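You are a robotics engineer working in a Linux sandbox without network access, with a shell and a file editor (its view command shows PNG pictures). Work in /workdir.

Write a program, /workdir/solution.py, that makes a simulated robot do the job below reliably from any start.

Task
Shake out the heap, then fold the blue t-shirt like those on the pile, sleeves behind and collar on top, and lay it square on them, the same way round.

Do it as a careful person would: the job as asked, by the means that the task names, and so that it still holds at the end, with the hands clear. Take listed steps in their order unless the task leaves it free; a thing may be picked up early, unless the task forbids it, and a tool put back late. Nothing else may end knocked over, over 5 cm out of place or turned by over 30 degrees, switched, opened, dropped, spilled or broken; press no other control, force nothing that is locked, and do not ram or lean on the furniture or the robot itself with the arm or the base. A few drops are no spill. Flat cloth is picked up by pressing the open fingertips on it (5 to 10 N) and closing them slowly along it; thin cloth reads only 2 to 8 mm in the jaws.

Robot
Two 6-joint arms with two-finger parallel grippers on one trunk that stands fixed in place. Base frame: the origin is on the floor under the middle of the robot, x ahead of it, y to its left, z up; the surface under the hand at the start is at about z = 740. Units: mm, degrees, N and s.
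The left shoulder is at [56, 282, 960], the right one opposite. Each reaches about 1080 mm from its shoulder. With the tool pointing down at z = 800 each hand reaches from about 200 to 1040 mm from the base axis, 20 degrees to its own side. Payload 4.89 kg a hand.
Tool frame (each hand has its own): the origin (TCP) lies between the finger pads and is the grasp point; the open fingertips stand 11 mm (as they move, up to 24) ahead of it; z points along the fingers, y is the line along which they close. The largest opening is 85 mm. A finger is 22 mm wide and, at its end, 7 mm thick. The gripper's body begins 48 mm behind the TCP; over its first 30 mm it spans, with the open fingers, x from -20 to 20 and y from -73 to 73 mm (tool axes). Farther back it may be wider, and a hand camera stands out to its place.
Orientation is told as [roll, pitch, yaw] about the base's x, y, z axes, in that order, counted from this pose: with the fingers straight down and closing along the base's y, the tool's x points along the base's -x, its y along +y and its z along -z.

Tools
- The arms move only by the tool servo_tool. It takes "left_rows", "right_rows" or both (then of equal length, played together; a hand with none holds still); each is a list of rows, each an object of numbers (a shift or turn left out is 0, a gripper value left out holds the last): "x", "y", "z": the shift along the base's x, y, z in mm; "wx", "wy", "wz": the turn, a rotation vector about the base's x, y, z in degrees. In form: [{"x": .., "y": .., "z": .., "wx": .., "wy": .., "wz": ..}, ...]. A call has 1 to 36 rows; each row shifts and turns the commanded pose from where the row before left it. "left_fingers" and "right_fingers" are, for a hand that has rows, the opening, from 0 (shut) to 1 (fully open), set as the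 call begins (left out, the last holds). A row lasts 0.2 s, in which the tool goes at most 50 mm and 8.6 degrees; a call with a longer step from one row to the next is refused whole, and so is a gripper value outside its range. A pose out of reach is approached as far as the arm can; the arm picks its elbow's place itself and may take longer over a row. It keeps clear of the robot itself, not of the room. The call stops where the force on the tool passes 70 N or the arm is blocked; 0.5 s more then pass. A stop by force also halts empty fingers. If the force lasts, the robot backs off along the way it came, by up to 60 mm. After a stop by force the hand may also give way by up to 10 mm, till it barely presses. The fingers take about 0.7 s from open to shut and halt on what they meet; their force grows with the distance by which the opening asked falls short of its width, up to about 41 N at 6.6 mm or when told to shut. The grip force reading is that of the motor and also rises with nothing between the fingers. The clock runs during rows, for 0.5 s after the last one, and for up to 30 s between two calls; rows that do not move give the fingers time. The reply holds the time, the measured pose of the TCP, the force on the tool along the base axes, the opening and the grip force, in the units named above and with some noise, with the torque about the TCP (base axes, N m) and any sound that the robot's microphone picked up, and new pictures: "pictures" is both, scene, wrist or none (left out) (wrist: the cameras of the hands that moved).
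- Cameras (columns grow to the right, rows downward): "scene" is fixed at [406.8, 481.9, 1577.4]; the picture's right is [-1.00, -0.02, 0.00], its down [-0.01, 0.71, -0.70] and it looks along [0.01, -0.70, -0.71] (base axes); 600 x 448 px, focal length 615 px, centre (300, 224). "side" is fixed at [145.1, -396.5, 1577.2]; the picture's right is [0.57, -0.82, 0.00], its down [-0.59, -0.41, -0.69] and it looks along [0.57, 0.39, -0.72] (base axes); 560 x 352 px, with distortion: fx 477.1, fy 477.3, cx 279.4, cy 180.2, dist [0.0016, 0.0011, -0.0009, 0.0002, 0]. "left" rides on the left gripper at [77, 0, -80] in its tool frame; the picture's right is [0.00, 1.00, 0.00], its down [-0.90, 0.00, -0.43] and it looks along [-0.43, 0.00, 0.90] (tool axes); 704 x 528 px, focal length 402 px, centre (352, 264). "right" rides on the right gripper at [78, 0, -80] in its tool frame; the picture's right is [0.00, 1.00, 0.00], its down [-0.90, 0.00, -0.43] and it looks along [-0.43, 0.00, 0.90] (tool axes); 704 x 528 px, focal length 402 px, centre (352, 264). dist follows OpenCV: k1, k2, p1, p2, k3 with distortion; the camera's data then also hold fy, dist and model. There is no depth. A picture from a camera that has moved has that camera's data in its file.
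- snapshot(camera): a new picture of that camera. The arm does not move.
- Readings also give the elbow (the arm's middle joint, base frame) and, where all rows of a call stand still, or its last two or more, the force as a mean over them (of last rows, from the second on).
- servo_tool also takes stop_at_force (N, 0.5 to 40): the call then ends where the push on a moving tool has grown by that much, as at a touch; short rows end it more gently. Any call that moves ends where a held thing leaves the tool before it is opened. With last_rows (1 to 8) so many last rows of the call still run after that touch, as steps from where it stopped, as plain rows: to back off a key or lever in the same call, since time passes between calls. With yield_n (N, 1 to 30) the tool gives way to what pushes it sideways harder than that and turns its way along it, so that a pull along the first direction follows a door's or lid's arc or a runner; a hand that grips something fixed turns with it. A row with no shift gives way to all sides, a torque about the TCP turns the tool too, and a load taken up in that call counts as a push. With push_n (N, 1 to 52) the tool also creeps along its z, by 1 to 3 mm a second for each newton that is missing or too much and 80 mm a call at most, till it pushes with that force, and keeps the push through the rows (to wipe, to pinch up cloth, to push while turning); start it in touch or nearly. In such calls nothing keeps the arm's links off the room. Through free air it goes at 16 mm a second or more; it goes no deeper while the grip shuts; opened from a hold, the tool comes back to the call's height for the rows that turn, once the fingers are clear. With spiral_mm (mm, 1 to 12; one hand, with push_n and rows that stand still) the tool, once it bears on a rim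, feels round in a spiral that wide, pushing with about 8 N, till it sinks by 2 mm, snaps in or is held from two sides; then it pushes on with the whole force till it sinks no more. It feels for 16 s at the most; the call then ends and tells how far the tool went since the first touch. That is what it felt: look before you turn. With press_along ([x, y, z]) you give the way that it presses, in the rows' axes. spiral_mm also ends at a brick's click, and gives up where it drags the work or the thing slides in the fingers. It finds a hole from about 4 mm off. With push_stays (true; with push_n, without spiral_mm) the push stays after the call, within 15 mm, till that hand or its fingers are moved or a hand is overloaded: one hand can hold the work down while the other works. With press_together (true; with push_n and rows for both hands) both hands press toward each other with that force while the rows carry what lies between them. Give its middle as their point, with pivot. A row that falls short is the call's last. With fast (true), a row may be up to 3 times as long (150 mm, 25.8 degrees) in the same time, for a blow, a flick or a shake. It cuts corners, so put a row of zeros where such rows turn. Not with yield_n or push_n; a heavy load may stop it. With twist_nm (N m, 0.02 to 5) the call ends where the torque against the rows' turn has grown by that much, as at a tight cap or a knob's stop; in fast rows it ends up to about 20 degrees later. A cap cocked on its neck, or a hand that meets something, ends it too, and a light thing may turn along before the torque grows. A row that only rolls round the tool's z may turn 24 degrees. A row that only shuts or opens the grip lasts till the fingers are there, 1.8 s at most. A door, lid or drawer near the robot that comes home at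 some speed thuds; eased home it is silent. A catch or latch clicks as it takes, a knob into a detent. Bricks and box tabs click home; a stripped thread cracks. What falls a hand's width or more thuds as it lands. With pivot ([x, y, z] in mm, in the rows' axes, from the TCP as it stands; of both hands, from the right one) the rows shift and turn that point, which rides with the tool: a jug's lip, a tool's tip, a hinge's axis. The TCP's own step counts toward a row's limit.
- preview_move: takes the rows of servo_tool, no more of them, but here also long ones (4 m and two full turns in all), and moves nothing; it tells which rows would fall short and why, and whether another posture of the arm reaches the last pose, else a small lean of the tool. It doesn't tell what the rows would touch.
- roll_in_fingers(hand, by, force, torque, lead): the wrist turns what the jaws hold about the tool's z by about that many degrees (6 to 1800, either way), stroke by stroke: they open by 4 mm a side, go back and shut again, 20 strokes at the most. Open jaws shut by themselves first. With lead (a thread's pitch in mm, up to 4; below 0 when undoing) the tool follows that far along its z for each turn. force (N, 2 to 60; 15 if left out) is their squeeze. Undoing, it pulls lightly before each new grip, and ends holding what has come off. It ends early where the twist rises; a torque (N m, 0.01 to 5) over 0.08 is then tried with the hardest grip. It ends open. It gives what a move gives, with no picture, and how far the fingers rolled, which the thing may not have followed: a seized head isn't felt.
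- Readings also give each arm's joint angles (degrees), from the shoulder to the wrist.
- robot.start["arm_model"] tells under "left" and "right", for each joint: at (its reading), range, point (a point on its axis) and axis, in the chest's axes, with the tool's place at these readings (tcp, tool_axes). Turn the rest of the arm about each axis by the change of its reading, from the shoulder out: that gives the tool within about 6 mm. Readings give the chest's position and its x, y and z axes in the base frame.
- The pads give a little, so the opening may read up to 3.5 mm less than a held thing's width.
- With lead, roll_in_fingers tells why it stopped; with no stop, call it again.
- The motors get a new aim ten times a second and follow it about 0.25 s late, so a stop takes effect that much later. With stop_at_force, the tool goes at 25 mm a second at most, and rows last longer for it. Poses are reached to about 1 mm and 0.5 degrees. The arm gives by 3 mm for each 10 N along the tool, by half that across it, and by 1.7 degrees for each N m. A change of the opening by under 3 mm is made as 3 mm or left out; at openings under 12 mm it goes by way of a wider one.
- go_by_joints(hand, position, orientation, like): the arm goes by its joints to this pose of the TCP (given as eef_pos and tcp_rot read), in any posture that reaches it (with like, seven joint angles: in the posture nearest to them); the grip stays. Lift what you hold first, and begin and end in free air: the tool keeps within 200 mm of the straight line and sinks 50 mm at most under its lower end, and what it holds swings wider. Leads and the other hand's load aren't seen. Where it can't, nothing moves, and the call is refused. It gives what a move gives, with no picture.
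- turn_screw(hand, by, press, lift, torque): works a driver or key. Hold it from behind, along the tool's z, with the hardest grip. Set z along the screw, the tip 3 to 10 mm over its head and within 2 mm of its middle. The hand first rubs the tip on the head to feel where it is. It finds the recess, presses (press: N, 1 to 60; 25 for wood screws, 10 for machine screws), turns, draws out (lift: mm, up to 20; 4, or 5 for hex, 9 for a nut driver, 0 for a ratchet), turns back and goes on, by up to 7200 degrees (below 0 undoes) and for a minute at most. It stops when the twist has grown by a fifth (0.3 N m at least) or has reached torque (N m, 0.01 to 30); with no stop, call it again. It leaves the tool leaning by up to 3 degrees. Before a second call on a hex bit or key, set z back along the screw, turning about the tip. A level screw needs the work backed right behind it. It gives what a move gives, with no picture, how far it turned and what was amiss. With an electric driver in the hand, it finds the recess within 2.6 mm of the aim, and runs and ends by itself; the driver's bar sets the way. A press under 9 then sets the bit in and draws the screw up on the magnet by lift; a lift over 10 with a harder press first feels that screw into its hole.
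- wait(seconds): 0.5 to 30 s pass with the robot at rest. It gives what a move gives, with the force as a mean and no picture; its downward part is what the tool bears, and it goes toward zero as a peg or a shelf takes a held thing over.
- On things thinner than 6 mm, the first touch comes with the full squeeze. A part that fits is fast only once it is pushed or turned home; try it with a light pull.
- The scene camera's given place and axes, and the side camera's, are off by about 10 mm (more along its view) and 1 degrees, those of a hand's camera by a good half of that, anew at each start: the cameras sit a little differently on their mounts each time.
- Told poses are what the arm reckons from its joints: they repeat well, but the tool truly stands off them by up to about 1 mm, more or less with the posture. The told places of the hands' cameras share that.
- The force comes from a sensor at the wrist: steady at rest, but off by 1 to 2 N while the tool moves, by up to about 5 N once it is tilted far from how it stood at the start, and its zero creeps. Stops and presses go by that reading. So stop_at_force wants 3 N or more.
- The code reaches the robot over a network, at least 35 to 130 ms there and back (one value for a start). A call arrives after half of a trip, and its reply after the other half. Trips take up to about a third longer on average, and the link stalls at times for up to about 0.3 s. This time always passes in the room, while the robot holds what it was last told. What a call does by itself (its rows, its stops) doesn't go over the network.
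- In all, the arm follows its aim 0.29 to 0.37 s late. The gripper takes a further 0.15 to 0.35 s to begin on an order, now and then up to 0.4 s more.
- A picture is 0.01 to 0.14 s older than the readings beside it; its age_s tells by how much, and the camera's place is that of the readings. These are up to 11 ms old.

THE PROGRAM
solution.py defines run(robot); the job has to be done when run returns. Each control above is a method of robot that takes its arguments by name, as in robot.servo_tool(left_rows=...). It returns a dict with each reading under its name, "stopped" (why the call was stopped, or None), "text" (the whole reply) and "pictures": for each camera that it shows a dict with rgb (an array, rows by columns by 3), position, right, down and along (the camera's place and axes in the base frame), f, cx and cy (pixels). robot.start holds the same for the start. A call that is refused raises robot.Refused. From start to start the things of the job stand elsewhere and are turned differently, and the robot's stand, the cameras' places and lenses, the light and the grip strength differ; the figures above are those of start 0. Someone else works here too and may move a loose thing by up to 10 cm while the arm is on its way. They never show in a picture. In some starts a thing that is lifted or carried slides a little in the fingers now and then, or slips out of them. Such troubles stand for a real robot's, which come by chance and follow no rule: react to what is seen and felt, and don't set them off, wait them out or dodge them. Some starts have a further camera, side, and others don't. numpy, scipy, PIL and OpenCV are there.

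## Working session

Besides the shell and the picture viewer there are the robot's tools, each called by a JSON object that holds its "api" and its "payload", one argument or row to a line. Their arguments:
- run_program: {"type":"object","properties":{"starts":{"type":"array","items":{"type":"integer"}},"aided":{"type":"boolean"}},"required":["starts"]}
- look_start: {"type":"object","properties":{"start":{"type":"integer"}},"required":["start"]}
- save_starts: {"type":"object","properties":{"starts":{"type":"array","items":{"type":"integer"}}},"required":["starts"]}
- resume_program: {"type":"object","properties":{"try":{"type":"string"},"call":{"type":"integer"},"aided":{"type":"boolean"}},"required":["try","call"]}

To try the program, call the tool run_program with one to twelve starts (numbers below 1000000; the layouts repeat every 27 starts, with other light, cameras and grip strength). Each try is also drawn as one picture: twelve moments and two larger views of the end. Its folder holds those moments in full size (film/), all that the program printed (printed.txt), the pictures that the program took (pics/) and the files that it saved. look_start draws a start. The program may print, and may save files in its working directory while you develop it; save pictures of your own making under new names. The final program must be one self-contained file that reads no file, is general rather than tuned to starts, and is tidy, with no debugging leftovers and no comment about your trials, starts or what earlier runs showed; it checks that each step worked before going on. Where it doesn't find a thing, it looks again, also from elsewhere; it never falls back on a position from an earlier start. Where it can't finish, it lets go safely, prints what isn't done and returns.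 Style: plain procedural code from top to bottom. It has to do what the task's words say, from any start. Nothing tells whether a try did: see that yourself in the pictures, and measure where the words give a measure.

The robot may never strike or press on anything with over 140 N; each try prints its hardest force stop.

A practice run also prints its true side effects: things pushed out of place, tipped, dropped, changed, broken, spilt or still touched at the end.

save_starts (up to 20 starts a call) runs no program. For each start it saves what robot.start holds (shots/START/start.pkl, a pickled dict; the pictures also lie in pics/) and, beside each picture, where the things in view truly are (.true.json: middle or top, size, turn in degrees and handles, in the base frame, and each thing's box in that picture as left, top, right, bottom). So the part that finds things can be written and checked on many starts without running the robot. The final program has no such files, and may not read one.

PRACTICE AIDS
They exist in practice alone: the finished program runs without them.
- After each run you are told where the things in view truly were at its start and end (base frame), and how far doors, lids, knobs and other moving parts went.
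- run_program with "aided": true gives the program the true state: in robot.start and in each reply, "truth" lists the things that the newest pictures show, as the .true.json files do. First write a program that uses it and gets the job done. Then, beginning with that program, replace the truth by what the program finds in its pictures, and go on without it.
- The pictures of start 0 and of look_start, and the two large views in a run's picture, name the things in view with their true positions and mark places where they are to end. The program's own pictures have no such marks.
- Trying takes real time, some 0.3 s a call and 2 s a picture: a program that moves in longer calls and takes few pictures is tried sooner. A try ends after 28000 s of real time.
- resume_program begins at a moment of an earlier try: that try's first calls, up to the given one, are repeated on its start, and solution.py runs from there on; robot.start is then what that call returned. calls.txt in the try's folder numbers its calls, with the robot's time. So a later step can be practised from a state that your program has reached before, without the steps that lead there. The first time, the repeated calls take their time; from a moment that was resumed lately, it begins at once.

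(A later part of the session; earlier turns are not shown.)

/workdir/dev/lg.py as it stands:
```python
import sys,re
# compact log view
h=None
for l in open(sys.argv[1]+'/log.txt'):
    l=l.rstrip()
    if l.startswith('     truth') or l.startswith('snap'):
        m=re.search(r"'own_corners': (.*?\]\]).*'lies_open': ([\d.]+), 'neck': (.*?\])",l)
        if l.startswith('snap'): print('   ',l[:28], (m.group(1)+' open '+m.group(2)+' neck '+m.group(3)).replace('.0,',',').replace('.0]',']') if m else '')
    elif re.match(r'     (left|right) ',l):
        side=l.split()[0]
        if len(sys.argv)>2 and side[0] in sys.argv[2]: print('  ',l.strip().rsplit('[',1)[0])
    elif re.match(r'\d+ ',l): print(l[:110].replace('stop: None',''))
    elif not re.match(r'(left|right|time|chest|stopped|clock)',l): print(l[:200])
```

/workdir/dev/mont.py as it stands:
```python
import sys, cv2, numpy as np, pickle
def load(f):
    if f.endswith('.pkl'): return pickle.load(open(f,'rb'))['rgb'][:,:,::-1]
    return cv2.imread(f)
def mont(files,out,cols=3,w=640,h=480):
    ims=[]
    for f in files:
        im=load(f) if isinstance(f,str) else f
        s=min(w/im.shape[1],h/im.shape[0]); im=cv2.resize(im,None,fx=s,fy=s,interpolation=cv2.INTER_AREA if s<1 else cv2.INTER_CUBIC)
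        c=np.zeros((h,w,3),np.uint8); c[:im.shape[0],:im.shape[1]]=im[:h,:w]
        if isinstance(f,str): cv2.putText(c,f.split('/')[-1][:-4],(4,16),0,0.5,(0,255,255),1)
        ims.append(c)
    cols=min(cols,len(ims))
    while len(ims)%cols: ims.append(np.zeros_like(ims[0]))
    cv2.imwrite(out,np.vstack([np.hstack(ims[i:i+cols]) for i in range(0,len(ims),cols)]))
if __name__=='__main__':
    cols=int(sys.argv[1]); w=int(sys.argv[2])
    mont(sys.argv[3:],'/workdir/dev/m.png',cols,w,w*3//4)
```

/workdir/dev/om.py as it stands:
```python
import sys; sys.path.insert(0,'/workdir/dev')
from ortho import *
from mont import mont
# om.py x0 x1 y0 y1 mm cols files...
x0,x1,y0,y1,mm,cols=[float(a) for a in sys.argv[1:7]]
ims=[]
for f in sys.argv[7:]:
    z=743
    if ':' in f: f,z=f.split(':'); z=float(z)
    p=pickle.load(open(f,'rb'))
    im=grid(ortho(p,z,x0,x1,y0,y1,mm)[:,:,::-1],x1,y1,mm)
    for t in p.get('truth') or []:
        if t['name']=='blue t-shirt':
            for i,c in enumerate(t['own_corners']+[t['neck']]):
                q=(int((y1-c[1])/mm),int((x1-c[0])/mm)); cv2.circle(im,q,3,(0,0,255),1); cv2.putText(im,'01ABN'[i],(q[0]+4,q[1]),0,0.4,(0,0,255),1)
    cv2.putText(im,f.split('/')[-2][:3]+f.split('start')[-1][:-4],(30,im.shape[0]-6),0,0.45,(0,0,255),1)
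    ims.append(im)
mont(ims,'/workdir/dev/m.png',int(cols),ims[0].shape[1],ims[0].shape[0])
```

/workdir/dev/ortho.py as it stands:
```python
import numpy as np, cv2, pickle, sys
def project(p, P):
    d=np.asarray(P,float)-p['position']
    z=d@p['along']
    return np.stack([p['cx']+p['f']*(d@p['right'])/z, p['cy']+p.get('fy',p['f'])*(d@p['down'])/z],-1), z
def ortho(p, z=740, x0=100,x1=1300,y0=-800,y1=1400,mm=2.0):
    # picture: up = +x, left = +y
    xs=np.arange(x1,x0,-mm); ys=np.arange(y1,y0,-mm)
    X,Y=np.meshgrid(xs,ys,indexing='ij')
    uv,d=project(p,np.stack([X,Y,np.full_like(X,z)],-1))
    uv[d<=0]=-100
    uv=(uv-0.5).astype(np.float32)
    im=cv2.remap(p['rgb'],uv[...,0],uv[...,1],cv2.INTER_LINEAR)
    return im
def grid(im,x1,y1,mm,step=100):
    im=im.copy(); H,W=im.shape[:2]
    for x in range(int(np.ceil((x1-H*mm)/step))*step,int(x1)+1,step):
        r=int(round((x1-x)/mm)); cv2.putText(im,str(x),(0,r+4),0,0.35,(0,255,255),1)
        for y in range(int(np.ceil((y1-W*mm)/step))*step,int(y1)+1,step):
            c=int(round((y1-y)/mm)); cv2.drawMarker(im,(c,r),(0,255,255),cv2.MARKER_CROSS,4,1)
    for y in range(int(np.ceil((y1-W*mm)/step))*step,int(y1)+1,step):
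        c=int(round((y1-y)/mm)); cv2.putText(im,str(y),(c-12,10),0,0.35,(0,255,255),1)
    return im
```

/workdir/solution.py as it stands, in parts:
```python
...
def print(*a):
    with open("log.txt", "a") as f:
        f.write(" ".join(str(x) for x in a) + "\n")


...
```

```bash
cd /workdir; cat > dev/motion.py <<'E'
import numpy as np
import cv2
from scipy import ndimage
from scipy.optimize import least_squares
from scipy.spatial.transform import Rotation

HANDS = ("left", "right")
X, Y, Z = np.eye(3)
TABLE = 740.0
DOWN = np.diag([-1.0, 1.0, -1.0])
MIRROR = np.diag([1.0, -1.0, 1.0])
CAMERA_AT = np.array([77.0, 0.0, -80.0])
STILL = {"x": 0.0}

state = {}


class Trouble(Exception):
    """A step did not come out as planned."""


# ---------------------------------------------------------------- geometry

def unit(v):
    v = np.asarray(v, float)
    return v / np.linalg.norm(v)


def turn(axis, degrees):
    return Rotation.from_rotvec(np.asarray(axis, float) * degrees, degrees=True).as_matrix()


def heading(v):
    return np.degrees(np.arctan2(v[1], v[0]))


def at(xy, z):
    return np.array([xy[0], xy[1], z], float)


def tool(yaw, lean=0.0, toward=X):
    """Fingers down with this yaw, then leaned so that they point toward a level direction."""
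    return turn(np.cross(at(toward, 0), Z), lean) @ turn(Z, yaw) @ DOWN


def position(hand):
    return np.array(state["reading"][hand + "_eef_pos"], float)


def attitude(hand):
    return Rotation.from_euler("xyz", state["reading"][hand + "_tcp_rot"], degrees=True).as_matrix() @ DOWN


def opening(hand):
    return state["reading"][hand + "_gripper_width"]


# ---------------------------------------------------------------- arms

def posture(hand, p, R):
    """For a tool pose: shoulder-to-wrist distance, last joint's angle, and the links as line segments."""
    flip = MIRROR if hand == "right" else np.eye(3)
    p, R = flip @ p, flip @ R @ flip
    along = R[:, 2]
    shoulder = np.array([60.0, 420.0, 960.0])
    wrist = p - 242 * along
    w = wrist - shoulder
    out = np.sqrt(max(w[0] ** 2 + w[1] ** 2 - 134 ** 2, 1.0))
    swing = np.arctan2(w[1], w[0]) + np.arctan2(134, out)
    ahead = np.array([np.cos(swing), np.sin(swing), 0.0])
    side = np.array([-ahead[1], ahead[0], 0.0])
    link = unit(np.cross(along, side))
    out, up = out - 100 * (link @ ahead), w[2] - 100 * link[2]
    span = np.hypot(out, up)
    bend = np.arccos(np.clip((span ** 2 - 425 ** 2 - 392 ** 2) / (2 * 425 * 392), -1, 1))
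    lift = np.arctan2(out, up) - np.arctan2(392 * np.sin(bend), 425 + 392 * np.cos(bend))
    roll = np.degrees(np.arctan2(np.cross(link, R[:, 0]) @ along, -link @ R[:, 0]))
    knuckle = wrist - 100 * link
    forearm = knuckle + 127 * side
    elbow = shoulder + 425 * (np.sin(lift) * ahead + np.cos(lift) * Z) - 7 * side
    camera = p + R @ CAMERA_AT
    links = np.array([[p - 60 * along, wrist - 15 * along], [wrist, knuckle - 15 * link],
                      [knuckle, forearm + 15 * side], [forearm, elbow], [elbow, elbow - 130 * side],
                      [elbow - 130 * side, shoulder - 138 * side], [camera, camera]])
    return span, roll, links @ flip


def gaps(one, other):
    """Distances between the links of two arms."""
    share = np.linspace(0, 1, 12)[:, None, None]
    points = (one[:, 0] * (1 - share) + one[:, 1] * share)[:, :, None] - other[:, 0]
    way = other[:, 1] - other[:, 0]
    foot = np.clip((points * way).sum(-1) / ((way * way).sum(-1) + 1e-9), 0, 1)
    return np.linalg.norm(points - foot[..., None] * way, axis=-1).min(0).ravel()


def strain(poses):
    """By how much poses break the limits of reach and of room, in mm; a hand left out stands still."""
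    excess, links = [], {}
    for hand in HANDS:
        span, _, links[hand] = posture(hand, *poses.get(hand, (position(hand), attitude(hand))))
        if hand in poses:
            ends = links[hand].reshape(-1, 3)
            excess += [span - 798, 270 - span, TABLE + 45 - ends[:, 2].min(),
                       ends[:, 0].max() + 75 - state.get("back", 1e4), ends[:, 1].max() + 75 - state.get("left", 1e4)]
    return np.maximum(np.concatenate([excess, 114 - gaps(links["left"], links["right"])]), 0)


def ease(poses, guess=None):
    """Lean the tools as little as will bring the poses within reach and clear of each other."""
    hands = list(poses)

    def leaned(lean):
        return {h: (poses[h][0], turn([lean[2 * i], lean[2 * i + 1], 0], 1) @ poses[h][1]) for i, h in enumerate(hands)}

    lean = np.zeros(2 * len(hands))
    if strain(poses).any():
        lean = least_squares(lambda v: np.concatenate([0.25 * v, strain(leaned(v))]), lean if guess is None else guess,
                             diff_step=None, x_scale=10.0, max_nfev=30).x
    return leaned(lean), lean


def blend(a, b, share):
    spin = Rotation.from_matrix(b[1] @ a[1].T).as_rotvec(degrees=True)
    return a[0] + (b[0] - a[0]) * share, turn(spin, share) @ a[1]


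def pieces(a, b, step, angle):
    """In how many steps of this size both hands get from poses a to poses b."""
    return max(1, *(int(np.ceil(max(np.linalg.norm(b[h][0] - a[h][0]) / step,
                                    np.degrees(Rotation.from_matrix(b[h][1] @ a[h][1].T).magnitude()) / angle))) for h in b))


def servo(**arguments):
    state["reading"] = state["robot"].servo_tool(**arguments)
    return state["reading"]


def move(ways, step=45.0, fingers=None, rest=0, **options):
    """Go through waypoints: {hand: [(position, attitude), ...]}. Tells whether a force stopped the move."""
    wanted = last = {h: (position(h), attitude(h)) for h in ways}
    rows, lean = {h: [] for h in ways}, None
    for stop in zip(*ways.values()):
        goal = {h: (np.asarray(p, float), R) for h, (p, R) in zip(ways, stop)}
        parts = pieces(wanted, goal, 130, 30)
        for part in range(1, parts + 1):
            poses, lean = ease({h: blend(wanted[h], goal[h], part / parts) for h in ways}, lean)
            count = pieces(last, poses, step, 8)
            for h in ways:
                shift = (poses[h][0] - last[h][0]) / count
                spin = Rotation.from_matrix(poses[h][1] @ last[h][1].T).as_rotvec(degrees=True) / count
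                rows[h] += [dict(zip(("x", "y", "z", "wx", "wy", "wz"), map(float, [*shift, *spin])))] * count
            last = poses
        wanted = goal
    for h in ways:
        rows[h] += [STILL] * rest
        if fingers is not None:
            options[h + "_fingers"] = fingers / 85
    for first in range(0, len(rows[h]), 36):
        if servo(**{h + "_rows": rows[h][first:first + 36] for h in ways}, **options)["stopped"]:
            if "stop_at_force" not in options:
                raise Trouble(state["reading"]["stopped"])
            return True
    if max(np.linalg.norm(position(h) - last[h][0]) for h in ways) > 25:
        raise Trouble("a hand fell short of its goal")
    return False


def shift(hands, offset, **options):
    return move({h: [(position(h) + offset, attitude(h))] for h in hands}, **options)


def set_fingers(hands, width, **options):
    servo(**{h + "_rows": [STILL] * 2 for h in hands}, **{h + "_fingers": width / 85 for h in hands}, **options)


def pinch(spots, width=44, push=7, top=TABLE + 10):
    """Press the open fingertips on the cloth at {hand: (xy, attitude)} and close them."""
    move({h: [(at(xy, top + 120), R), (at(xy, top + 42), R)] for h, (xy, R) in spots.items()}, fingers=width)
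    for h in spots:
        if not move({h: [(at(position(h), TABLE - 5), attitude(h))]}, stop_at_force=4):
            raise Trouble("the fingers found no surface")
    set_fingers(spots, 0, push_n=push)
    if min(opening(h) for h in spots) < 1.0:
        raise Trouble("a pinch came up empty")


def let_go(hands, away, width=22):
    set_fingers(hands, width)
    shift(hands, away, step=25)
E
cat > dev/dbg.py <<'E'


# ---- development only
import time, pickle
T0 = time.time()
def log(*a):
    with open("log.txt", "a") as f:
        f.write(" ".join(str(x) for x in a) + "\n")
def note(r, tag):
    state["n"] = state.get("n", 0) + 1
    log(state["n"], tag, "t=%.1f real=%.0f" % (r["time_s"], time.time() - T0), "stop:", r.get("stopped"))
    for h in HANDS:
        log("    ", h, r[h + "_eef_pos"], r[h + "_tcp_rot"], "F", r[h + "_contact_force"], "w", r[h + "_gripper_width"], r[h + "_finger_force"], r[h + "_joint angles"])
    extra = [l for l in r.get("text", "").split("\n") if not l.startswith(("time_s", "left", "right", "chest"))]
    if extra: log("     text", " | ".join(extra)[:400])
_servo = servo
def servo(**a):
    import inspect
    r = _servo(**a)
    note(r, "/".join(f.function for f in inspect.stack()[1:4][::-1]))
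    return r
def snap(c, name=None):
    r = state["robot"].snapshot(camera=c)
    state["truth"] = r.get("truth")
    p = r["pictures"][c]
    state["k"] = state.get("k", 0) + 1
    pickle.dump(dict(p, truth=r.get("truth"), reading={k: v for k, v in state["reading"].items() if k != "pictures"}), open("v_%s.pkl" % (name or "%02d_%s" % (state["k"], c)), "wb"))
    log("snap", c, name, [(t["own_corners"], t["neck"], t["top_z"]) for t in r.get("truth") or [] if t["name"] == "blue t-shirt"])
    return p
def truth():
    return [t for t in state["truth"] if t["name"] == "blue t-shirt"][0]
def begin(robot):
    state.clear(); state.update(robot=robot, reading=robot.start)
def park(yl=200, yr=-200, x=480, z=1250, name="a"):
    move({"left": [(position("left") + 100 * Z, attitude("left")), ([x, yl, z], tool(0))], "right": [(position("right") + 100 * Z, attitude("right")), ([x, yr, z], tool(0))]})
    set_fingers(HANDS, 85)
    snap("left", name + "_l"); snap("right", name + "_r")
E
cat > dev/e25.py <<'E'
def pair(c, way, z, r, Rl, Rr=None):
    c, way = np.array(c, float), np.array(way, float)
    return (at(c + r * way, z), Rl), (at(c - r * way, z), Rl if Rr is None else Rr)
def mv(W, **kw):
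    return move({"left": [w[0] for w in W], "right": [w[1] for w in W]}, **kw)
def run(robot):
    begin(robot)
    V0 = tool(0)
    move({"left": [([480, 330, 1000], V0)], "right": [([720, 100, 1000], V0)]})
    pinch({"left": ([511, 248], V0), "right": ([708, 250], V0)}, width=56, push=12, top=755)
    P = [(610, 238, 820, 0), (608, 130, 930, 0), (605, -30, 980, 0), (602, -200, 920, 10), (600, -320, 800, 15), (600, -335, 778, 15)]
    mv([pair([x, y], [-1, 0], z, 100, tool(0, t, Y)) for x, y, z, t in P], step=35)
    snap("scene")
    let_go(HANDS, [0, -15, 45])
    park()
E
cat > dev/fake.py <<'E'
"""Kinematic stand-in for dry runs of the motion code."""
import sys, numpy as np, os
from scipy.spatial.transform import Rotation as Rot
DOWN = np.diag([-1.0, 1.0, -1.0])
class Fake:
    class Refused(Exception): pass
    def __init__(s, L=(480, 250, 1350), R=(480, -150, 1350), g=None):
        s.p = {"left": np.array(L, float), "right": np.array(R, float)}; s.R = {h: DOWN.copy() for h in s.p}; s.w = {h: 85.0 for h in s.p}; s.t = 0; s.g = g; s.roll = {h: 0 for h in s.p}
        s.start = s.read()
    def read(s, stopped=None):
        r = dict(time_s=s.t, stopped=stopped, text="", pictures={})
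        for h in s.p:
            r[h + "_eef_pos"] = s.p[h].round(1).tolist(); r[h + "_tcp_rot"] = Rot.from_matrix(s.R[h] @ DOWN).as_euler("xyz", degrees=True).round(1).tolist()
            r[h + "_contact_force"] = [0, 0, 0]; r[h + "_gripper_width"] = s.w[h]; r[h + "_finger_force"] = 0; r[h + "_joint angles"] = [0] * 6 + [s.roll[h]]
        return r
    def servo_tool(s, **a):
        n = max(len(a.get(h + "_rows", [])) for h in s.p); assert 1 <= n <= 36
        worst = [0, 999, 0]; stopped = None
        for h in s.p:
            if h + "_fingers" in a: s.w[h] = max(4, 85 * a[h + "_fingers"])
        for i in range(n):
            for h in s.p:
                if h + "_rows" in a:
                    r = a[h + "_rows"][i]; d = np.array([r.get(k, 0) for k in "xyz"]); w = np.array([r.get("w" + k, 0) for k in "xyz"])
                    k = 3 if a.get("fast") else 1
                    assert np.linalg.norm(d) <= 50 * k and np.linalg.norm(w) <= 8.6 * k
                    s.p[h] = s.p[h] + d; s.R[h] = Rot.from_rotvec(w, degrees=True).as_matrix() @ s.R[h]
                    if "stop_at_force" in a and s.p[h][2] < 768: s.p[h][2] = 768; stopped = "touch"
            q = {h: s.g["posture"](h, s.p[h], s.R[h]) for h in s.p}
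            for h in s.p: s.roll[h] = q[h][1] * (1 if h == "left" else -1)
            worst = [max(worst[0], *(q[h][0] for h in q)), min(worst[1], s.g["gaps"](q["left"][2], q["right"][2]).min()), max(worst[2], *(abs(q[h][1]) for h in q))]
            s.t += 0.2
            if stopped: break
        if "stop_at_force" in a and not stopped and a.get("stop_at_force") < 4: stopped = "taut"
        s.t += 0.5
        r = s.read(stopped)
        print("%5.1f n=%2d span %.0f gap %.0f roll %.0f" % (s.t, n, *worst), *(str(np.round(r[h + k]).astype(int).tolist()) for h in s.p for k in ("_eef_pos", "_tcp_rot")), "!!!" if worst[0] > 812 or worst[1] < 95 or worst[2] > 172 else "")
        return r
    def snapshot(s, camera):
        return dict(s.read(), pictures={camera: {}})
if __name__ == "__main__":
    g = {}
    exec(open("/workdir/solution.py").read(), g)
    os.makedirs("/tmp/fake", exist_ok=True); os.chdir("/tmp/fake")
    a = [float(v) for v in sys.argv[1:]]
    g["run"](Fake(*([a[:3], a[3:]] if a else []), g=g))
E
cat dev/motion.py dev/dbg.py dev/e25.py > solution.py; time python3 dev/fake.py
```

```text
  2.9 n=12 span 782 gap 282 roll 29 [480, 330, 1000] [0, 0, 0] [720, 100, 1000] [0, 0, 0] 
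  5.0 n= 8 span 798 gap 114 roll 37 [511, 248, 797] [0, 0, 0] [708, 250, 797] [5, -4, 0] 
  5.7 n= 2 span 798 gap 114 roll 37 [511, 248, 768] [0, 0, 0] [708, 250, 797] [5, -4, 0] 
  6.4 n= 2 span 796 gap 114 roll 37 [511, 248, 768] [0, 0, 0] [708, 250, 768] [5, -4, 0] 
  7.3 n= 2 span 796 gap 114 roll 37 [511, 248, 768] [0, 0, 0] [708, 250, 768] [5, -4, 0] 
 13.2 n=27 span 798 gap 113 roll 55 [500, -335, 778] [11, -4, 0] [700, -335, 778] [15, 2, 0] 
 14.1 n= 2 span 798 gap 114 roll 55 [500, -335, 778] [11, -4, 0] [700, -335, 778] [15, 2, 0] 
 15.0 n= 2 span 798 gap 118 roll 55 [500, -350, 823] [7, -6, 0] [700, -350, 823] [15, 2, 0] 
 19.1 n=18 span 798 gap 116 roll 55 [480, 200, 1250] [0, 0, 0] [480, -200, 1250] [0, 0, 0] 
 20.0 n= 2 span 639 gap 400 roll 11 [480, 200, 1250] [0, 0, 0] [480, -200, 1250] [0, 0, 0] 
real	0m0.772s
user	0m0.818s
sys	0m0.057s
```

{"api": "resume_program", "payload": {
  "try": "011_start10",
  "call": 59,
  "aided": true
}}

```text
start 10: the program ran to its end; ended at 153 s after 13 calls; force stops 0; side effects: none; picture: runs/030_start10/film.png
truly, at the start (base frame, mm): blue t-shirt middle [670.0, -36.0, 784.0], its own corners (two of the hem, then the upper outer ends) [[577.0, -50.0, 744.0], [680.0, -16.0, 742.0], [598.0, -169.0, 752.0], [598.0, 20.0, 741.0]], the middle of its top edge [783.0, -61.0, 744.0], 12% lying open
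truly, at the end (base frame, mm): blue t-shirt middle [588.0, -205.0, 752.0], its own corners (two of the hem, then the upper outer ends) [[558.0, -365.0, 753.0], [647.0, -325.0, 782.0], [566.0, -249.0, 762.0], [635.0, -211.0, 745.0]], the middle of its top edge [595.0, -371.0, 742.0], 26% lying open
```

```bash
cd /workdir; cut -c1-170 runs/030_start10/log.txt | sed -n 7,20p; python3 dev/om.py 380 850 -450 100 0.8 2 runs/030_start10/v_a_r.pkl:755 runs/030_start10/v_a_l.pkl:755; tail -1 runs/030_start10/calls.txt
```

```text
3 run/pinch/move t=131.0 real=15 stop: stopped in row 2 (left hand): the force on the tool changed by as much as was asked; the commanded pose now lies on the row's line,
     left [512.2, 247.0, 764.0] [-0.1, 0.1, 0.1] F [-0.6, 1.2, 2.4] w 56.4 0.3 [4.8, 24.1, 0.0, 126.6, 150.6, 89.9, 4.9]
     right [708.2, 249.4, 796.3] [4.8, -4.4, -0.2] F [0.9, 0.5, 0.0] w 56.4 0.1 [37.4, 73.3, 0.0, 25.1, 104.8, 88.9, 37.5]
     text stopped in row 2 (left hand): the force on the tool changed by as much as was asked; the commanded pose now lies on the row's line, as far along as the tool got
4 run/pinch/move t=133.2 real=31 stop: stopped in row 2 (right hand): the force on the tool changed by as much as was asked; the commanded pose now lies on the row's line
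     left [511.8, 247.3, 764.3] [-0.2, 0.0, 0.2] F [0.5, 0.4, 1.5] w 56.4 0.4 [4.7, 24.0, 0.0, 126.8, 150.7, 89.8, 4.9]
     right [708.5, 249.2, 767.5] [4.7, -4.4, -0.2] F [1.0, 0.4, 1.8] w 56.4 0.5 [37.4, 74.9, 0.0, 25.9, 107.2, 89.0, 37.5]
     text stopped in row 2 (right hand): the force on the tool changed by as much as was asked; the commanded pose now lies on the row's line, as far along as the tool go
5 run/pinch/set_fingers t=136.4 real=56 stop: None
     left [512.5, 247.3, 767.7] [-0.5, -0.3, 0.1] F [0.2, -0.5, 12.1] w 4.8 43.0 [4.6, 23.5, 0.0, 126.8, 150.6, 89.5, 4.6]
     right [709.1, 249.4, 768.4] [4.6, -4.5, -0.3] F [1.0, -1.6, 12.0] w 4.4 42.5 [37.4, 75.2, 0.0, 25.3, 106.9, 89.1, 37.5]
6 run/mv/move t=142.8 real=100 stop: None
     left [499.9, -334.5, 774.5] [11.3, -4.1, 0.3] F [0.4, 3.2, 4.1] w 5.3 42.7 [53.7, 74.4, 0.0, 23.1, 90.6, 99.9, 54.9]
     right [699.8, -334.1, 772.9] [15.6, 1.8, 0.2] F [1.2, 1.7, 6.2] w 4.4 43.2 [-10.1, 37.9, 0.0, 97.9, 131.3, 75.0, -10.6]
72 153.2 s snapshot
```

View /workdir/dev/m.png

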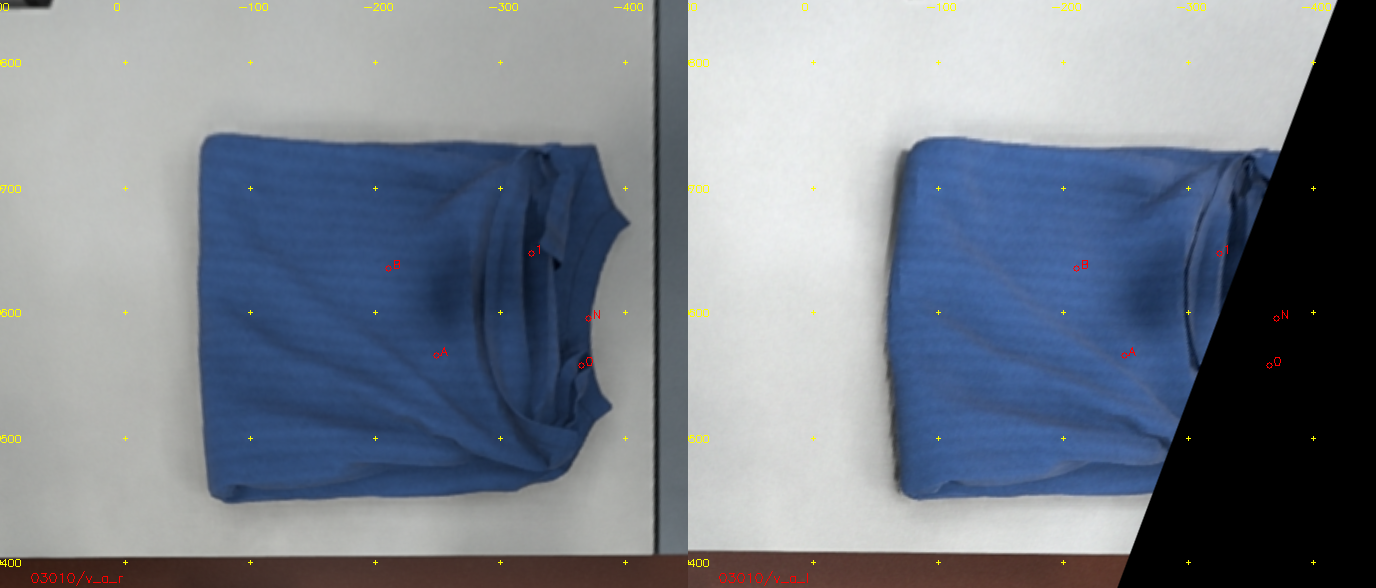

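```bash
cd /workdir; cat > dev/e26.py <<'E'
def pair(c, way, z, r, Rl, Rr=None):
    c, way = np.array(c, float), np.array(way, float)
    return (at(c + r * way, z), Rl), (at(c - r * way, z), Rl if Rr is None else Rr)
def mv(W, **kw):
    return move({"left": [w[0] for w in W], "right": [w[1] for w in W]}, **kw)
def hold(c, a, z, r, tilt=0):
    """a: 0 with left near, -90 with left on the left"""
    Q = turn(Z, a)
    return pair(c, (Q @ -X)[:2], z, r, tool(a, tilt, Q @ Y), tool(a + 180, tilt, Q @ Y))
def run(robot):
    begin(robot)
    move({"left": [([480, 50, 1000], tool(0))], "right": [([650, -150, 1100], tool(90)), ([700, -100, 1000], tool(180))]})
    L, R = hold([595, -70], 0, 0, 88)
    pinch({"left": (L[0], L[1]), "right": (R[0], R[1])}, width=56, push=12, top=765)
    snap("scene")
    r = 90
    mv([hold([595, -75], 0, 810, r), hold([595, -170], 0, 980, r), hold([595, -280], 0, 1130, r)], step=35)
    snap("scene")
    mv([hold([610, -260], -30, 1140, r), hold([650, -220], -60, 1140, r, 10), hold([740, -190], -90, 1140, r, 25)], step=35)
    snap("scene"); snap("side")
    y = -180
    mv([hold([880, y], -90, 1130, r, 45), hold([880, y], -90, 1080, r, 45), hold([620, y], -90, 815, r, 40), hold([560, y], -90, 772, r, 40)], step=30)
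    snap("scene")
    let_go(HANDS, [-50, 0, 45])
    park(x=540)
E
cat dev/motion.py dev/dbg.py dev/e26.py > solution.py; python3 dev/fake.py 480 200 1250 480 -200 1250
```

```text
  2.9 n=12 span 657 gap 248 roll 77 [480, 50, 1000] [0, 0, 0] [650, -150, 1100] [0, 0, 90] 
  6.2 n=14 span 651 gap 114 roll 163 [507, -70, 807] [-2, -4, 0] [683, -70, 807] [-2, -4, -180] 
  7.1 n= 2 span 623 gap 118 roll 162 [507, -70, 768] [-2, -4, 0] [683, -70, 807] [-2, -4, -180] 
  8.0 n= 2 span 620 gap 116 roll 163 [507, -70, 768] [-2, -4, 0] [683, -70, 768] [-2, -5, -180] 
  8.9 n= 2 span 620 gap 117 roll 163 [507, -70, 768] [-2, -4, 0] [683, -70, 768] [-2, -5, -180] 
 12.2 n=14 span 798 gap 113 roll 180 [505, -280, 1130] [-4, -6, 0] [685, -280, 1130] [-1, -5, 180] !!!
 15.7 n=15 span 793 gap 108 roll 174 [740, -100, 1140] [25, 0, -90] [740, -280, 1140] [-25, 0, 90] !!!
 21.4 n=26 span 789 gap 180 roll 89 [560, -90, 772] [40, 0, -90] [560, -270, 772] [-40, 0, 90] 
 22.3 n= 2 span 518 gap 180 roll 88 [560, -90, 772] [40, 0, -90] [560, -270, 772] [-40, 0, 90] 
 23.4 n= 3 span 507 gap 163 roll 88 [510, -90, 817] [40, 0, -90] [510, -270, 817] [-27, 6, 91] 
 27.7 n=19 span 672 gap 163 roll 88 [540, 200, 1250] [0, 0, 0] [540, -200, 1250] [0, 0, 0] 
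 28.6 n= 2 span 672 gap 400 roll 10 [540, 200, 1250] [0, 0, 0] [540, -200, 1250] [0, 0, 0] 
```

```bash
cd /workdir; sed -i 's/tool(a + 180, tilt, Q @ Y)/tool(a, tilt, Q @ Y)/; s/\[(\[650, -150, 1100\], tool(90)), (\[700, -100, 1000\], tool(180))\]/[([700, -100, 1000], tool(0))]/' dev/e26.py; cat dev/motion.py dev/dbg.py dev/e26.py > solution.py; python3 dev/fake.py 480 200 1250 480 -200 1250
```

```text
  2.3 n= 9 span 666 gap 207 roll 28 [480, 50, 1000] [0, 0, 0] [700, -100, 1000] [0, 0, 0] 
  4.0 n= 6 span 654 gap 114 roll 37 [507, -70, 807] [0, -5, 0] [683, -70, 807] [0, 6, 0] 
  4.9 n= 2 span 631 gap 117 roll 37 [507, -70, 768] [0, -5, 0] [683, -70, 807] [0, 6, 0] 
  5.8 n= 2 span 631 gap 115 roll 37 [507, -70, 768] [0, -5, 0] [683, -70, 768] [0, 7, 0] 
  6.7 n= 2 span 631 gap 116 roll 37 [507, -70, 768] [0, -5, 0] [683, -70, 768] [0, 7, 0] 
 10.0 n=14 span 798 gap 113 roll 49 [505, -280, 1130] [-4, -6, 0] [685, -280, 1130] [1, 5, 0] 
 13.7 n=16 span 793 gap 112 roll 91 [740, -100, 1140] [25, -4, -90] [740, -280, 1140] [25, 4, -90] 
 19.4 n=26 span 781 gap 114 roll 94 [560, -90, 772] [40, -4, -90] [560, -270, 772] [40, 5, -90] 
 20.3 n= 2 span 509 gap 114 roll 93 [560, -90, 772] [40, -4, -90] [560, -270, 772] [40, 5, -90] 
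 21.4 n= 3 span 497 gap 113 roll 93 [510, -90, 817] [41, -6, -90] [510, -270, 817] [23, 2, -91] 
 24.9 n=15 span 672 gap 114 roll 93 [540, 200, 1250] [0, 0, 0] [540, -200, 1250] [0, 0, 0] 
 25.8 n= 2 span 672 gap 400 roll 10 [540, 200, 1250] [0, 0, 0] [540, -200, 1250] [0, 0, 0] 
```

{"api": "resume_program", "payload": {
  "try": "030_start10",
  "call": 72,
  "aided": true
}}

```text
start 10: the program ran to its end; ended at 189 s after 19 calls; force stops 0; side effects: none; picture: runs/031_start10/film.png
truly, at the start (base frame, mm): blue t-shirt middle [670.0, -36.0, 784.0], its own corners (two of the hem, then the upper outer ends) [[577.0, -50.0, 744.0], [680.0, -16.0, 742.0], [598.0, -169.0, 752.0], [598.0, 20.0, 741.0]], the middle of its top edge [783.0, -61.0, 744.0], 12% lying open
truly, at the end (base frame, mm): blue t-shirt middle [701.0, -168.0, 754.0], its own corners (two of the hem, then the upper outer ends) [[855.0, -45.0, 748.0], [842.0, -239.0, 745.0], [765.0, -157.0, 746.0], [758.0, -119.0, 749.0]], the middle of its top edge [881.0, -176.0, 742.0], 29% lying open
```

```bash
cd /workdir; cut -c1-170 runs/031_start10/log.txt | grep -A2 set_fingers | head -3; python3 dev/om.py 480 980 -450 50 0.8 2 runs/031_start10/v_a_r.pkl:755 runs/031_start10/v_a_l.pkl:755; cp dev/m.png dev/m2.png;  python3 dev/mont.py 3 500 runs/031_start10/v_0*.pkl; tail -1 runs/031_start10/calls.txt
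```

```text
5 run/pinch/set_fingers t=165.4 real=231 stop: None
     left [508.8, -71.3, 770.8] [-0.6, -4.6, -0.1] F [-0.5, -1.2, 13.0] w 7.6 19.2 [36.8, 39.1, 0.0, 97.5, 140.6, 92.3, 36.6]
     right [683.2, -69.7, 771.5] [-0.2, 6.3, -0.2] F [-0.3, 1.2, 11.2] w 7.6 32.5 [17.9, 46.7, 0.0, 79.1, 119.7, 88.3, 18.0]
91 188.6 s snapshot
```

View /workdir/dev/m2.png

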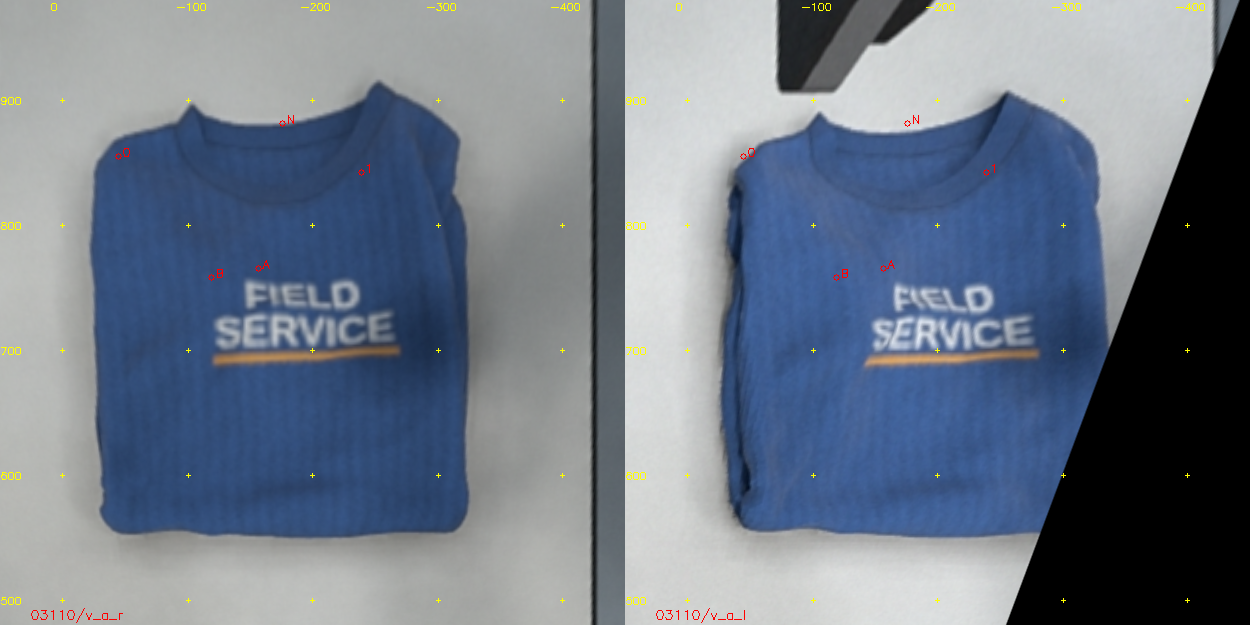

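View /workdir/dev/m.png

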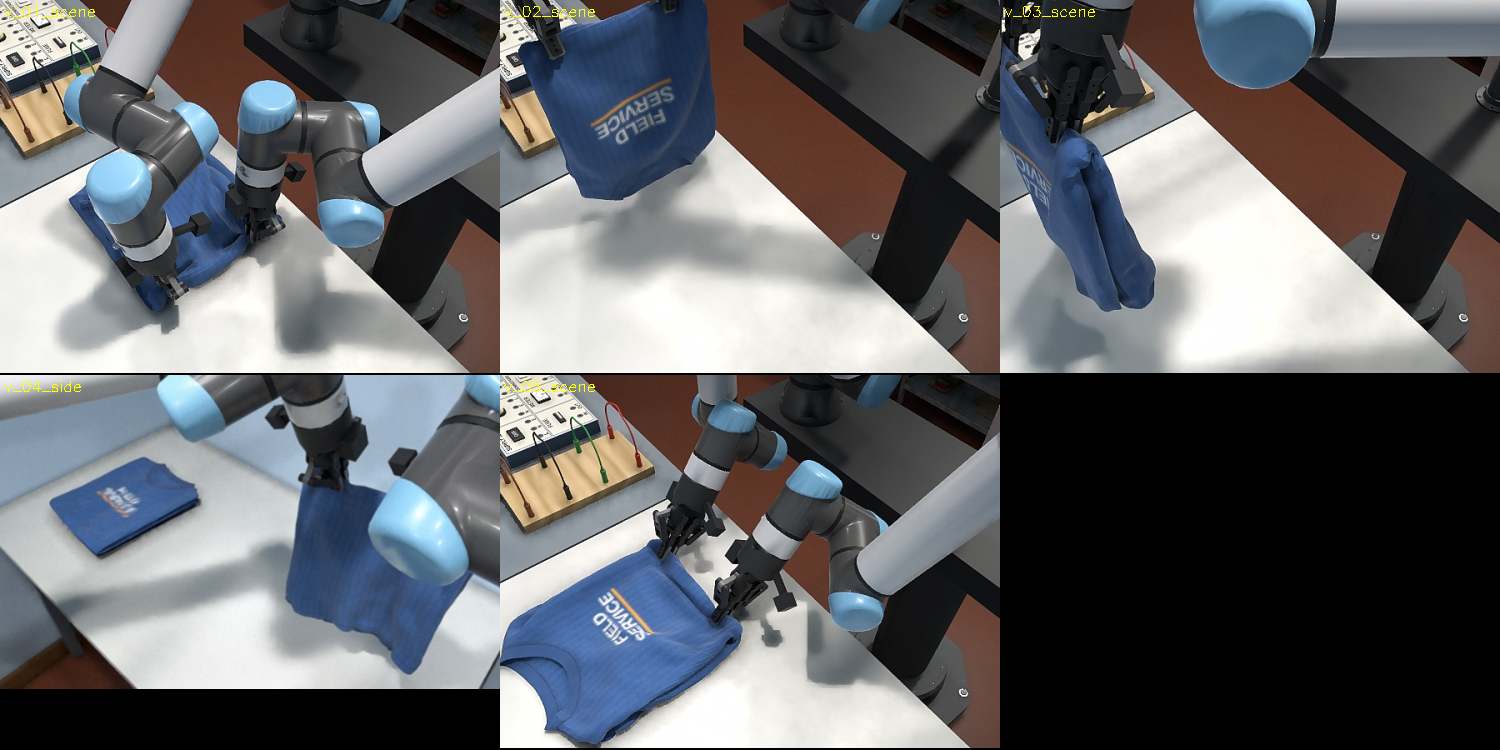

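```bash
cd /workdir; for i in 2 3 4 5 12 13; do echo "--- e$i"; cat dev/e$i.py; done; python3 dev/lg.py runs/009_start10 lr | cut -c1-170 | head -40; cat runs/009_start10/calls.txt | tr '\n' ';'
```

```text
--- e2
def run(robot):
    begin(robot)
    path(left=[([380, 330, 1400], rpy(0, 0, 0))], right=[([380, -170, 1400], rpy(0, 0, 0))], tag="survey")
    snap("left"); snap("right")
    path(left=[([400, 330, 1400], rpy(22, 0, 0))], right=[([400, -50, 1350], rpy(10, 0, 0))], tag="survey")
    snap("left"); snap("right")
--- e3
def run(robot):
    begin(robot)
    t = truth()
    c = np.array(t["own_corners"][2]); m = np.array(t["centre"])
    d = (m - c)[:2] / np.linalg.norm((m - c)[:2])
    yaw = np.degrees(np.arctan2(d[1], d[0])) - 90
    go("left", [400, 350, 1200], rpy(0, -30, -50))
    pinch("right", c[:2] + 12 * d, rpy(0, 0, yaw), width=50, above=930, z0=800)
    snap("right")
    path(right=[([c[0], c[1], 1000], None), ([650, -100, 1400], rpy(0, -50, 20)), ([650, -100, 1740], rpy(0, -90, 20))], tag="lift")
    go("left", [350, 350, 1300], rpy(0, -55, -55))
    snap("left"); snap("scene")
    rows = []
    for i in range(3):
        rows += [dict(z=-120.0), dict(z=0.0), dict(z=120.0), dict(z=0.0)]
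    note(robot.servo_tool(right_rows=rows, fast=True), "shake")
    note(robot.wait(seconds=1.0))
    snap("left"); snap("scene")
--- e4
def run(robot):
    begin(robot)
    path(right=[([680, 120, 1560], rpy(0, -75, 30)), ([680, 100, 1480], rpy(0, -70, 30)), ([680, -150, 1200], rpy(0, -40, 30))],
         left=[([400, 450, 1300], rpy(0, -20, -40))] * 3, tag="trail")
    go("left", [560, 200, 1150], rpy(0, 0, 0))
    snap("left"); snap("scene")
    t = truth()
    c = np.array(t["own_corners"][0]); m = pos("right")
    d = (m - c)[:2] / np.linalg.norm((m - c)[:2])
    yaw = np.degrees(np.arctan2(d[1], d[0])) + 90
    pinch("left", c[:2] + 15 * d, rpy(0, 0, yaw), width=50, above=860, z0=790)
    snap("left")
    path(left=[([c[0], c[1], 900], None), ([680, 250, 1300], rpy())], right=[(None, None), ([680, -400, 1300], rpy())], tag="lift")
    snap("scene"); snap("side"); snap("left")
    path(left=[([680, 330, 1300], rpy())], right=[([680, -480, 1300], rpy())], tag="stretch", stop_at_force=4)
    snap("scene"); snap("side"); snap("left")
--- e5
def run(robot):
    begin(robot)
    snap("left")
    c = np.array(truth()["own_corners"][0]) + [0, 0, 22]
    R = rpy(0, -80, -40)
    a = R[:, 2]
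    go("left", c - 200 * a, R)
    snap("left")
    c = np.array(truth()["own_corners"][0]) + [0, 0, 22]
    go("left", c + 8 * a, R, step=35)
    fingers("left", 0.0)
    snap("left")
    path(left=[([660, 100, 1150], rpy(0, -50, -30)), ([760, 230, 1330], rpy(0, -20, -20))], right=[([660, -250, 1600], rpy(0, -60, 20)), ([760, -450, 1330], rpy(0, -20, 20))], tag="lift")
    path(left=[([760, 290, 1330], None)], right=[([760, -510, 1330], None)], tag="stretch", stop_at_force=3)
    snap("scene"); snap("side")
    L, Rr = pos("left"), pos("right")
    path(left=[([880, L[1] - 10, 1250], rpy(0, -30, -20)), ([880, L[1] - 10, 1130], None), ([480, L[1] - 10, 790], rpy(0, 0, 0))],
         right=[([880, -410, 1250], rpy(0, -30, 20)), ([880, -410, 1130], None), ([480, -410, 790], rpy(0, 0, 0))], tag="lay") if False else None
    sh = -400 - Rr[1]
    yl, yr = L[1] + sh - 8, -400
    path(left=[([880, yl, 1300], rpy(0, -30, -20)), ([880, yl, 1150], None), ([480, yl, 790], rpy(0, 0, 0))],
         right=[([880, yr, 1300], rpy(0, -30, 20)), ([880, yr, 1150], None), ([480, yr, 790], rpy(0, 0, 0))], tag="lay")
    path(left=[(None, None)], right=[(None, None)], lf=0.6, rf=0.6, rest=1)
    path(left=[([480, yl, 900], None), ([480, 250, 1350], rpy(0, 5, 0))], right=[([480, yr, 900], None), ([480, -150, 1350], rpy(0, 5, 0))], lf=1.0, rf=1.0)
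    snap("left"); snap("right")
--- e12
def tr(tag):
    print(tag, [(t["centre"], t["yaw"], t["tilt"], t["size"]) for t in S["truth"] if "folded" in t["name"]])
def run(robot):
    begin(robot)
    V = rpy(0, 0, 0)
    go("right", [450, -350, 1100], V)
    go("left", *aim([530, 500, 1300], [530, 500, 700]))
    snap("left"); tr("a")
    go("left", *aim([380, 380, 1150], [600, 560, 700]))
    snap("left")
    go("left", *aim([520, 150, 1000], [560, 600, 700], (0, 1, 0.3)))
    snap("left")
    go("left", *aim([230, 480, 1000], [600, 520, 700], (1, 0, 0.3)))
    snap("left")
    go("left", [530, 508, 900], V, f=0.5)
    go("left", [530, 508, 815], V)
    go("left", [530, 508, 770], V, stop_at_force=5)
    note(robot.servo_tool(left_rows=[dict(y=-10.0)] * 6, push_n=10), "drag10")
    snap("scene"); tr("b")
    note(robot.servo_tool(left_rows=[dict(y=-10.0)] * 6, push_n=25), "drag25")
    snap("scene"); tr("c")
    note(robot.servo_tool(left_rows=[dict(wz=5.0)] * 3, push_n=25), "turn25")
    snap("scene"); tr("d")
    go("left", pos("left") + [0, 0, 100], None)
    go("left", *aim([530, 450, 1300], [530, 450, 700]), f=1.0)
    snap("left"); tr("e")
--- e13
def run(robot):
    begin(robot)
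    pinch2(([473, 358], rpy(0, 0, -40)), ([858, -82], rpy(0, 0, -36)), width=40)
    V = rpy(0, 0, -90); W = rpy(0, 0, -83)
    path(left=[([500, 330, 1000], rpy(0, 0, -55)), ([480, 210, 1310], W)],
         right=[([780, -150, 1000], rpy(0, 0, -55)), ([410, -330, 1310], W)], tag="lift")
    path(left=[([486, 260, 1310], None)], right=[([404, -380, 1310], None)], tag="stretch", stop_at_force=3)
    L, Rr = pos("left"), pos("right")
    path(left=[(L - [0, 4, 0], None)], right=[(Rr + [0, 4, 0], None)])
    shake(-60.0, 2)
    snap("scene")
    d = pos("left") - pos("right"); d[2] = 0
    P = [np.array(p, float) for p in ([340, -345, 1280], [380, -345, 1190], [790, -345, 790], [810, -345, 772])]
    path(left=[(p + d, W) for p in P], right=[(p, W) for p in P], tag="lay", step=35)
    snap("scene")
    path(left=[(None, None)], right=[(None, None)], lf=0.4, rf=0.4, rest=1)
    park_look(name="a")
1 start t=28.4 real=0 
   left [349.7, 350.0, 1300.1] [0.3, -54.9, -55.1] F [0.1, -0.7, 2.1] w 85.1 0.1 
   right [648.7, -100.6, 1736.4] [-66.2, -89.7, 85.9] F [3.4, -0.9, -3.1] w 3.9 8.7 
    snap left None real=1 [{'nam [[642, -137, 987], [742, -105, 1209], [658, -98, 1742], [751, -70, 1077]] open 0.06 neck [652, -160, 1410]
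2  t=31.6 real=12 
   left [490.9, -10.2, 1044.4] [0.9, -80.1, -40.8] F [-0.6, 0.3, 2.1] w 85.1 0.0 
   right [649.0, -100.4, 1736.3] [-68.6, -89.7, 88.2] F [2.5, -0.8, -2.9] w 3.9 8.6 
    snap left None real=14 [{'na [[639, -136, 986], [742, -104, 1208], [659, -98, 1742], [753, -68, 1077]] open 0.06 neck [654, -163, 1410]
3  t=33.7 real=22 
   left [645.5, -141.7, 1006.3] [-2.4, -80.0, -37.6] F [-0.2, -0.2, 1.7] w 85.1 0.1 
   right [649.2, -100.4, 1736.2] [-66.8, -89.7, 86.4] F [2.7, -0.7, -3.1] w 3.9 8.3 
4 fingers t=36.4 real=33 
   left [645.8, -141.4, 1006.0] [-2.6, -80.0, -37.4] F [0.2, 0.0, 1.7] w 2.8 42.9 
   right [649.2, -100.3, 1736.2] [-66.6, -89.7, 86.2] F [2.6, -0.4, -3.2] w 3.9 8.5 
    snap left None real=34 [{'na [[642, -138, 978], [742, -103, 1208], [659, -97, 1742], [751, -69, 1076]] open 0.06 neck [656, -163, 1410]
5 lift t=40.4 real=62 
   left [760.1, 228.9, 1329.6] [0.0, -20.1, -20.4] F [0.7, -0.3, -0.2] w 2.8 42.9 
   right [759.9, -450.9, 1329.3] [0.4, -19.9, 19.8] F [0.9, 1.0, -0.8] w 3.9 8.9 
6 stretch t=43.3 real=80 stop: stopped in row 2 (left hand): the force on the tool changed by as much as was a
   left [759.1, 275.3, 1330.0] [-0.1, -20.2, -20.3] F [0.3, -1.7, -0.2] w 2.8 42.9 
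   right [759.8, -495.3, 1330.8] [0.4, -19.8, 19.7] F [1.1, 2.0, -1.1] w 3.9 9.0 
    snap scene None real=81 [{'n [[735, 284, 1320], [779, -22, 1029], [768, -493, 1323], [791, 60, 897]] open 0.11 neck [780, -293, 1006]
    snap side None real=83 [{'na [[735, 284, 1320], [778, -21, 1029], [768, -493, 1323], [791, 60, 897]] open 0.12 neck [780, -292, 1006]
7 lay t=48.3 real=113 
   left [480.5, 362.4, 790.7] [-0.2, 0.0, -0.2] F [0.0, -2.3, -0.2] w 2.8 42.8 
   right [480.7, -400.0, 790.2] [0.1, -0.3, 0.1] F [0.8, 2.7, 0.0] w 3.9 8.6 
8  t=50.4 real=127 
   left [480.8, 362.7, 790.7] [-0.2, 0.0, 0.0] F [-0.1, 0.1, -0.1] w 50.8 0.1 
   right [480.3, -400.4, 789.1] [-0.1, 0.0, 0.2] F [0.4, 0.0, 0.1] w 50.8 0.0 
9  t=54.3 real=138 
   left [479.6, 250.3, 1349.8] [0.3, 4.8, 0.0] F [0.0, 0.5, -0.2] w 85.1 0.2 
   right [479.9, -150.7, 1349.9] [-0.1, 4.5, 0.2] F [0.6, 0.3, 0.3] w 84.9 0.0 
    snap left None real=139 [{'n [[461, 375, 742], [739, 64, 743], [479, -406, 756], [898, 148, 744]] open 0.66 neck [788, -206, 742]
    snap right None real=140 [{' [[461, 375, 742], [739, 64, 743], [479, -406, 756], [898, 148, 744]] open 0.66 neck [788, -206, 742]
1 2.3 s servo_tool;2 3.9 s servo_tool;3 5.2 s servo_tool;4 7.7 s servo_tool;5 8.8 s servo_tool;6 14.8 s servo_tool;7 14.9 s snapshot;8 20.7 s servo_tool;9 22.3 s servo_tool;10 22.3 s snapshot;11 22.5 s snapshot;12 26.8 s servo_tool;13 28.4 s wait;14 28.5 s snapshot;15 31.6 s servo_tool;16 31.8 s snapshot;17 33.7 s servo_tool;18 36.4 s servo_tool;19 36.5 s snapshot;20 40.4 s servo_tool;21 43.3 s servo_tool;22 43.4 s snapshot;23 43.5 s snapshot;24 48.3 s servo_tool;25 50.4 s servo_tool;26 54.3 s servo_tool;27 54.5 s snapshot;28 54.6 s snapshot;
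```

```bash
cd /workdir; ls runs/007_start10 runs/008_start10 runs/009_start10 | tr '\n' ' '; python3 dev/mont.py 4 480 runs/007_start10/v_*.pkl runs/008_start10/v_*.pkl runs/009_start10/v_0[1-4]*.pkl
```

```text
runs/007_start10: calls.txt film film.png log.txt pics printed.txt solution.py v_01_right.pkl v_02_left.pkl v_03_scene.pkl v_04_left.pkl v_05_scene.pkl  runs/008_start10: calls.txt film film.png log.txt pics printed.txt solution.py v_01_left.pkl v_02_scene.pkl v_03_left.pkl v_04_scene.pkl v_05_side.pkl v_06_left.pkl v_07_scene.pkl v_08_side.pkl v_09_left.pkl  runs/009_start10: calls.txt film film.png log.txt pics printed.txt solution.py v_01_left.pkl v_02_left.pkl v_03_left.pkl v_04_scene.pkl v_05_side.pkl v_06_left.pkl v_07_right.pkl 
```

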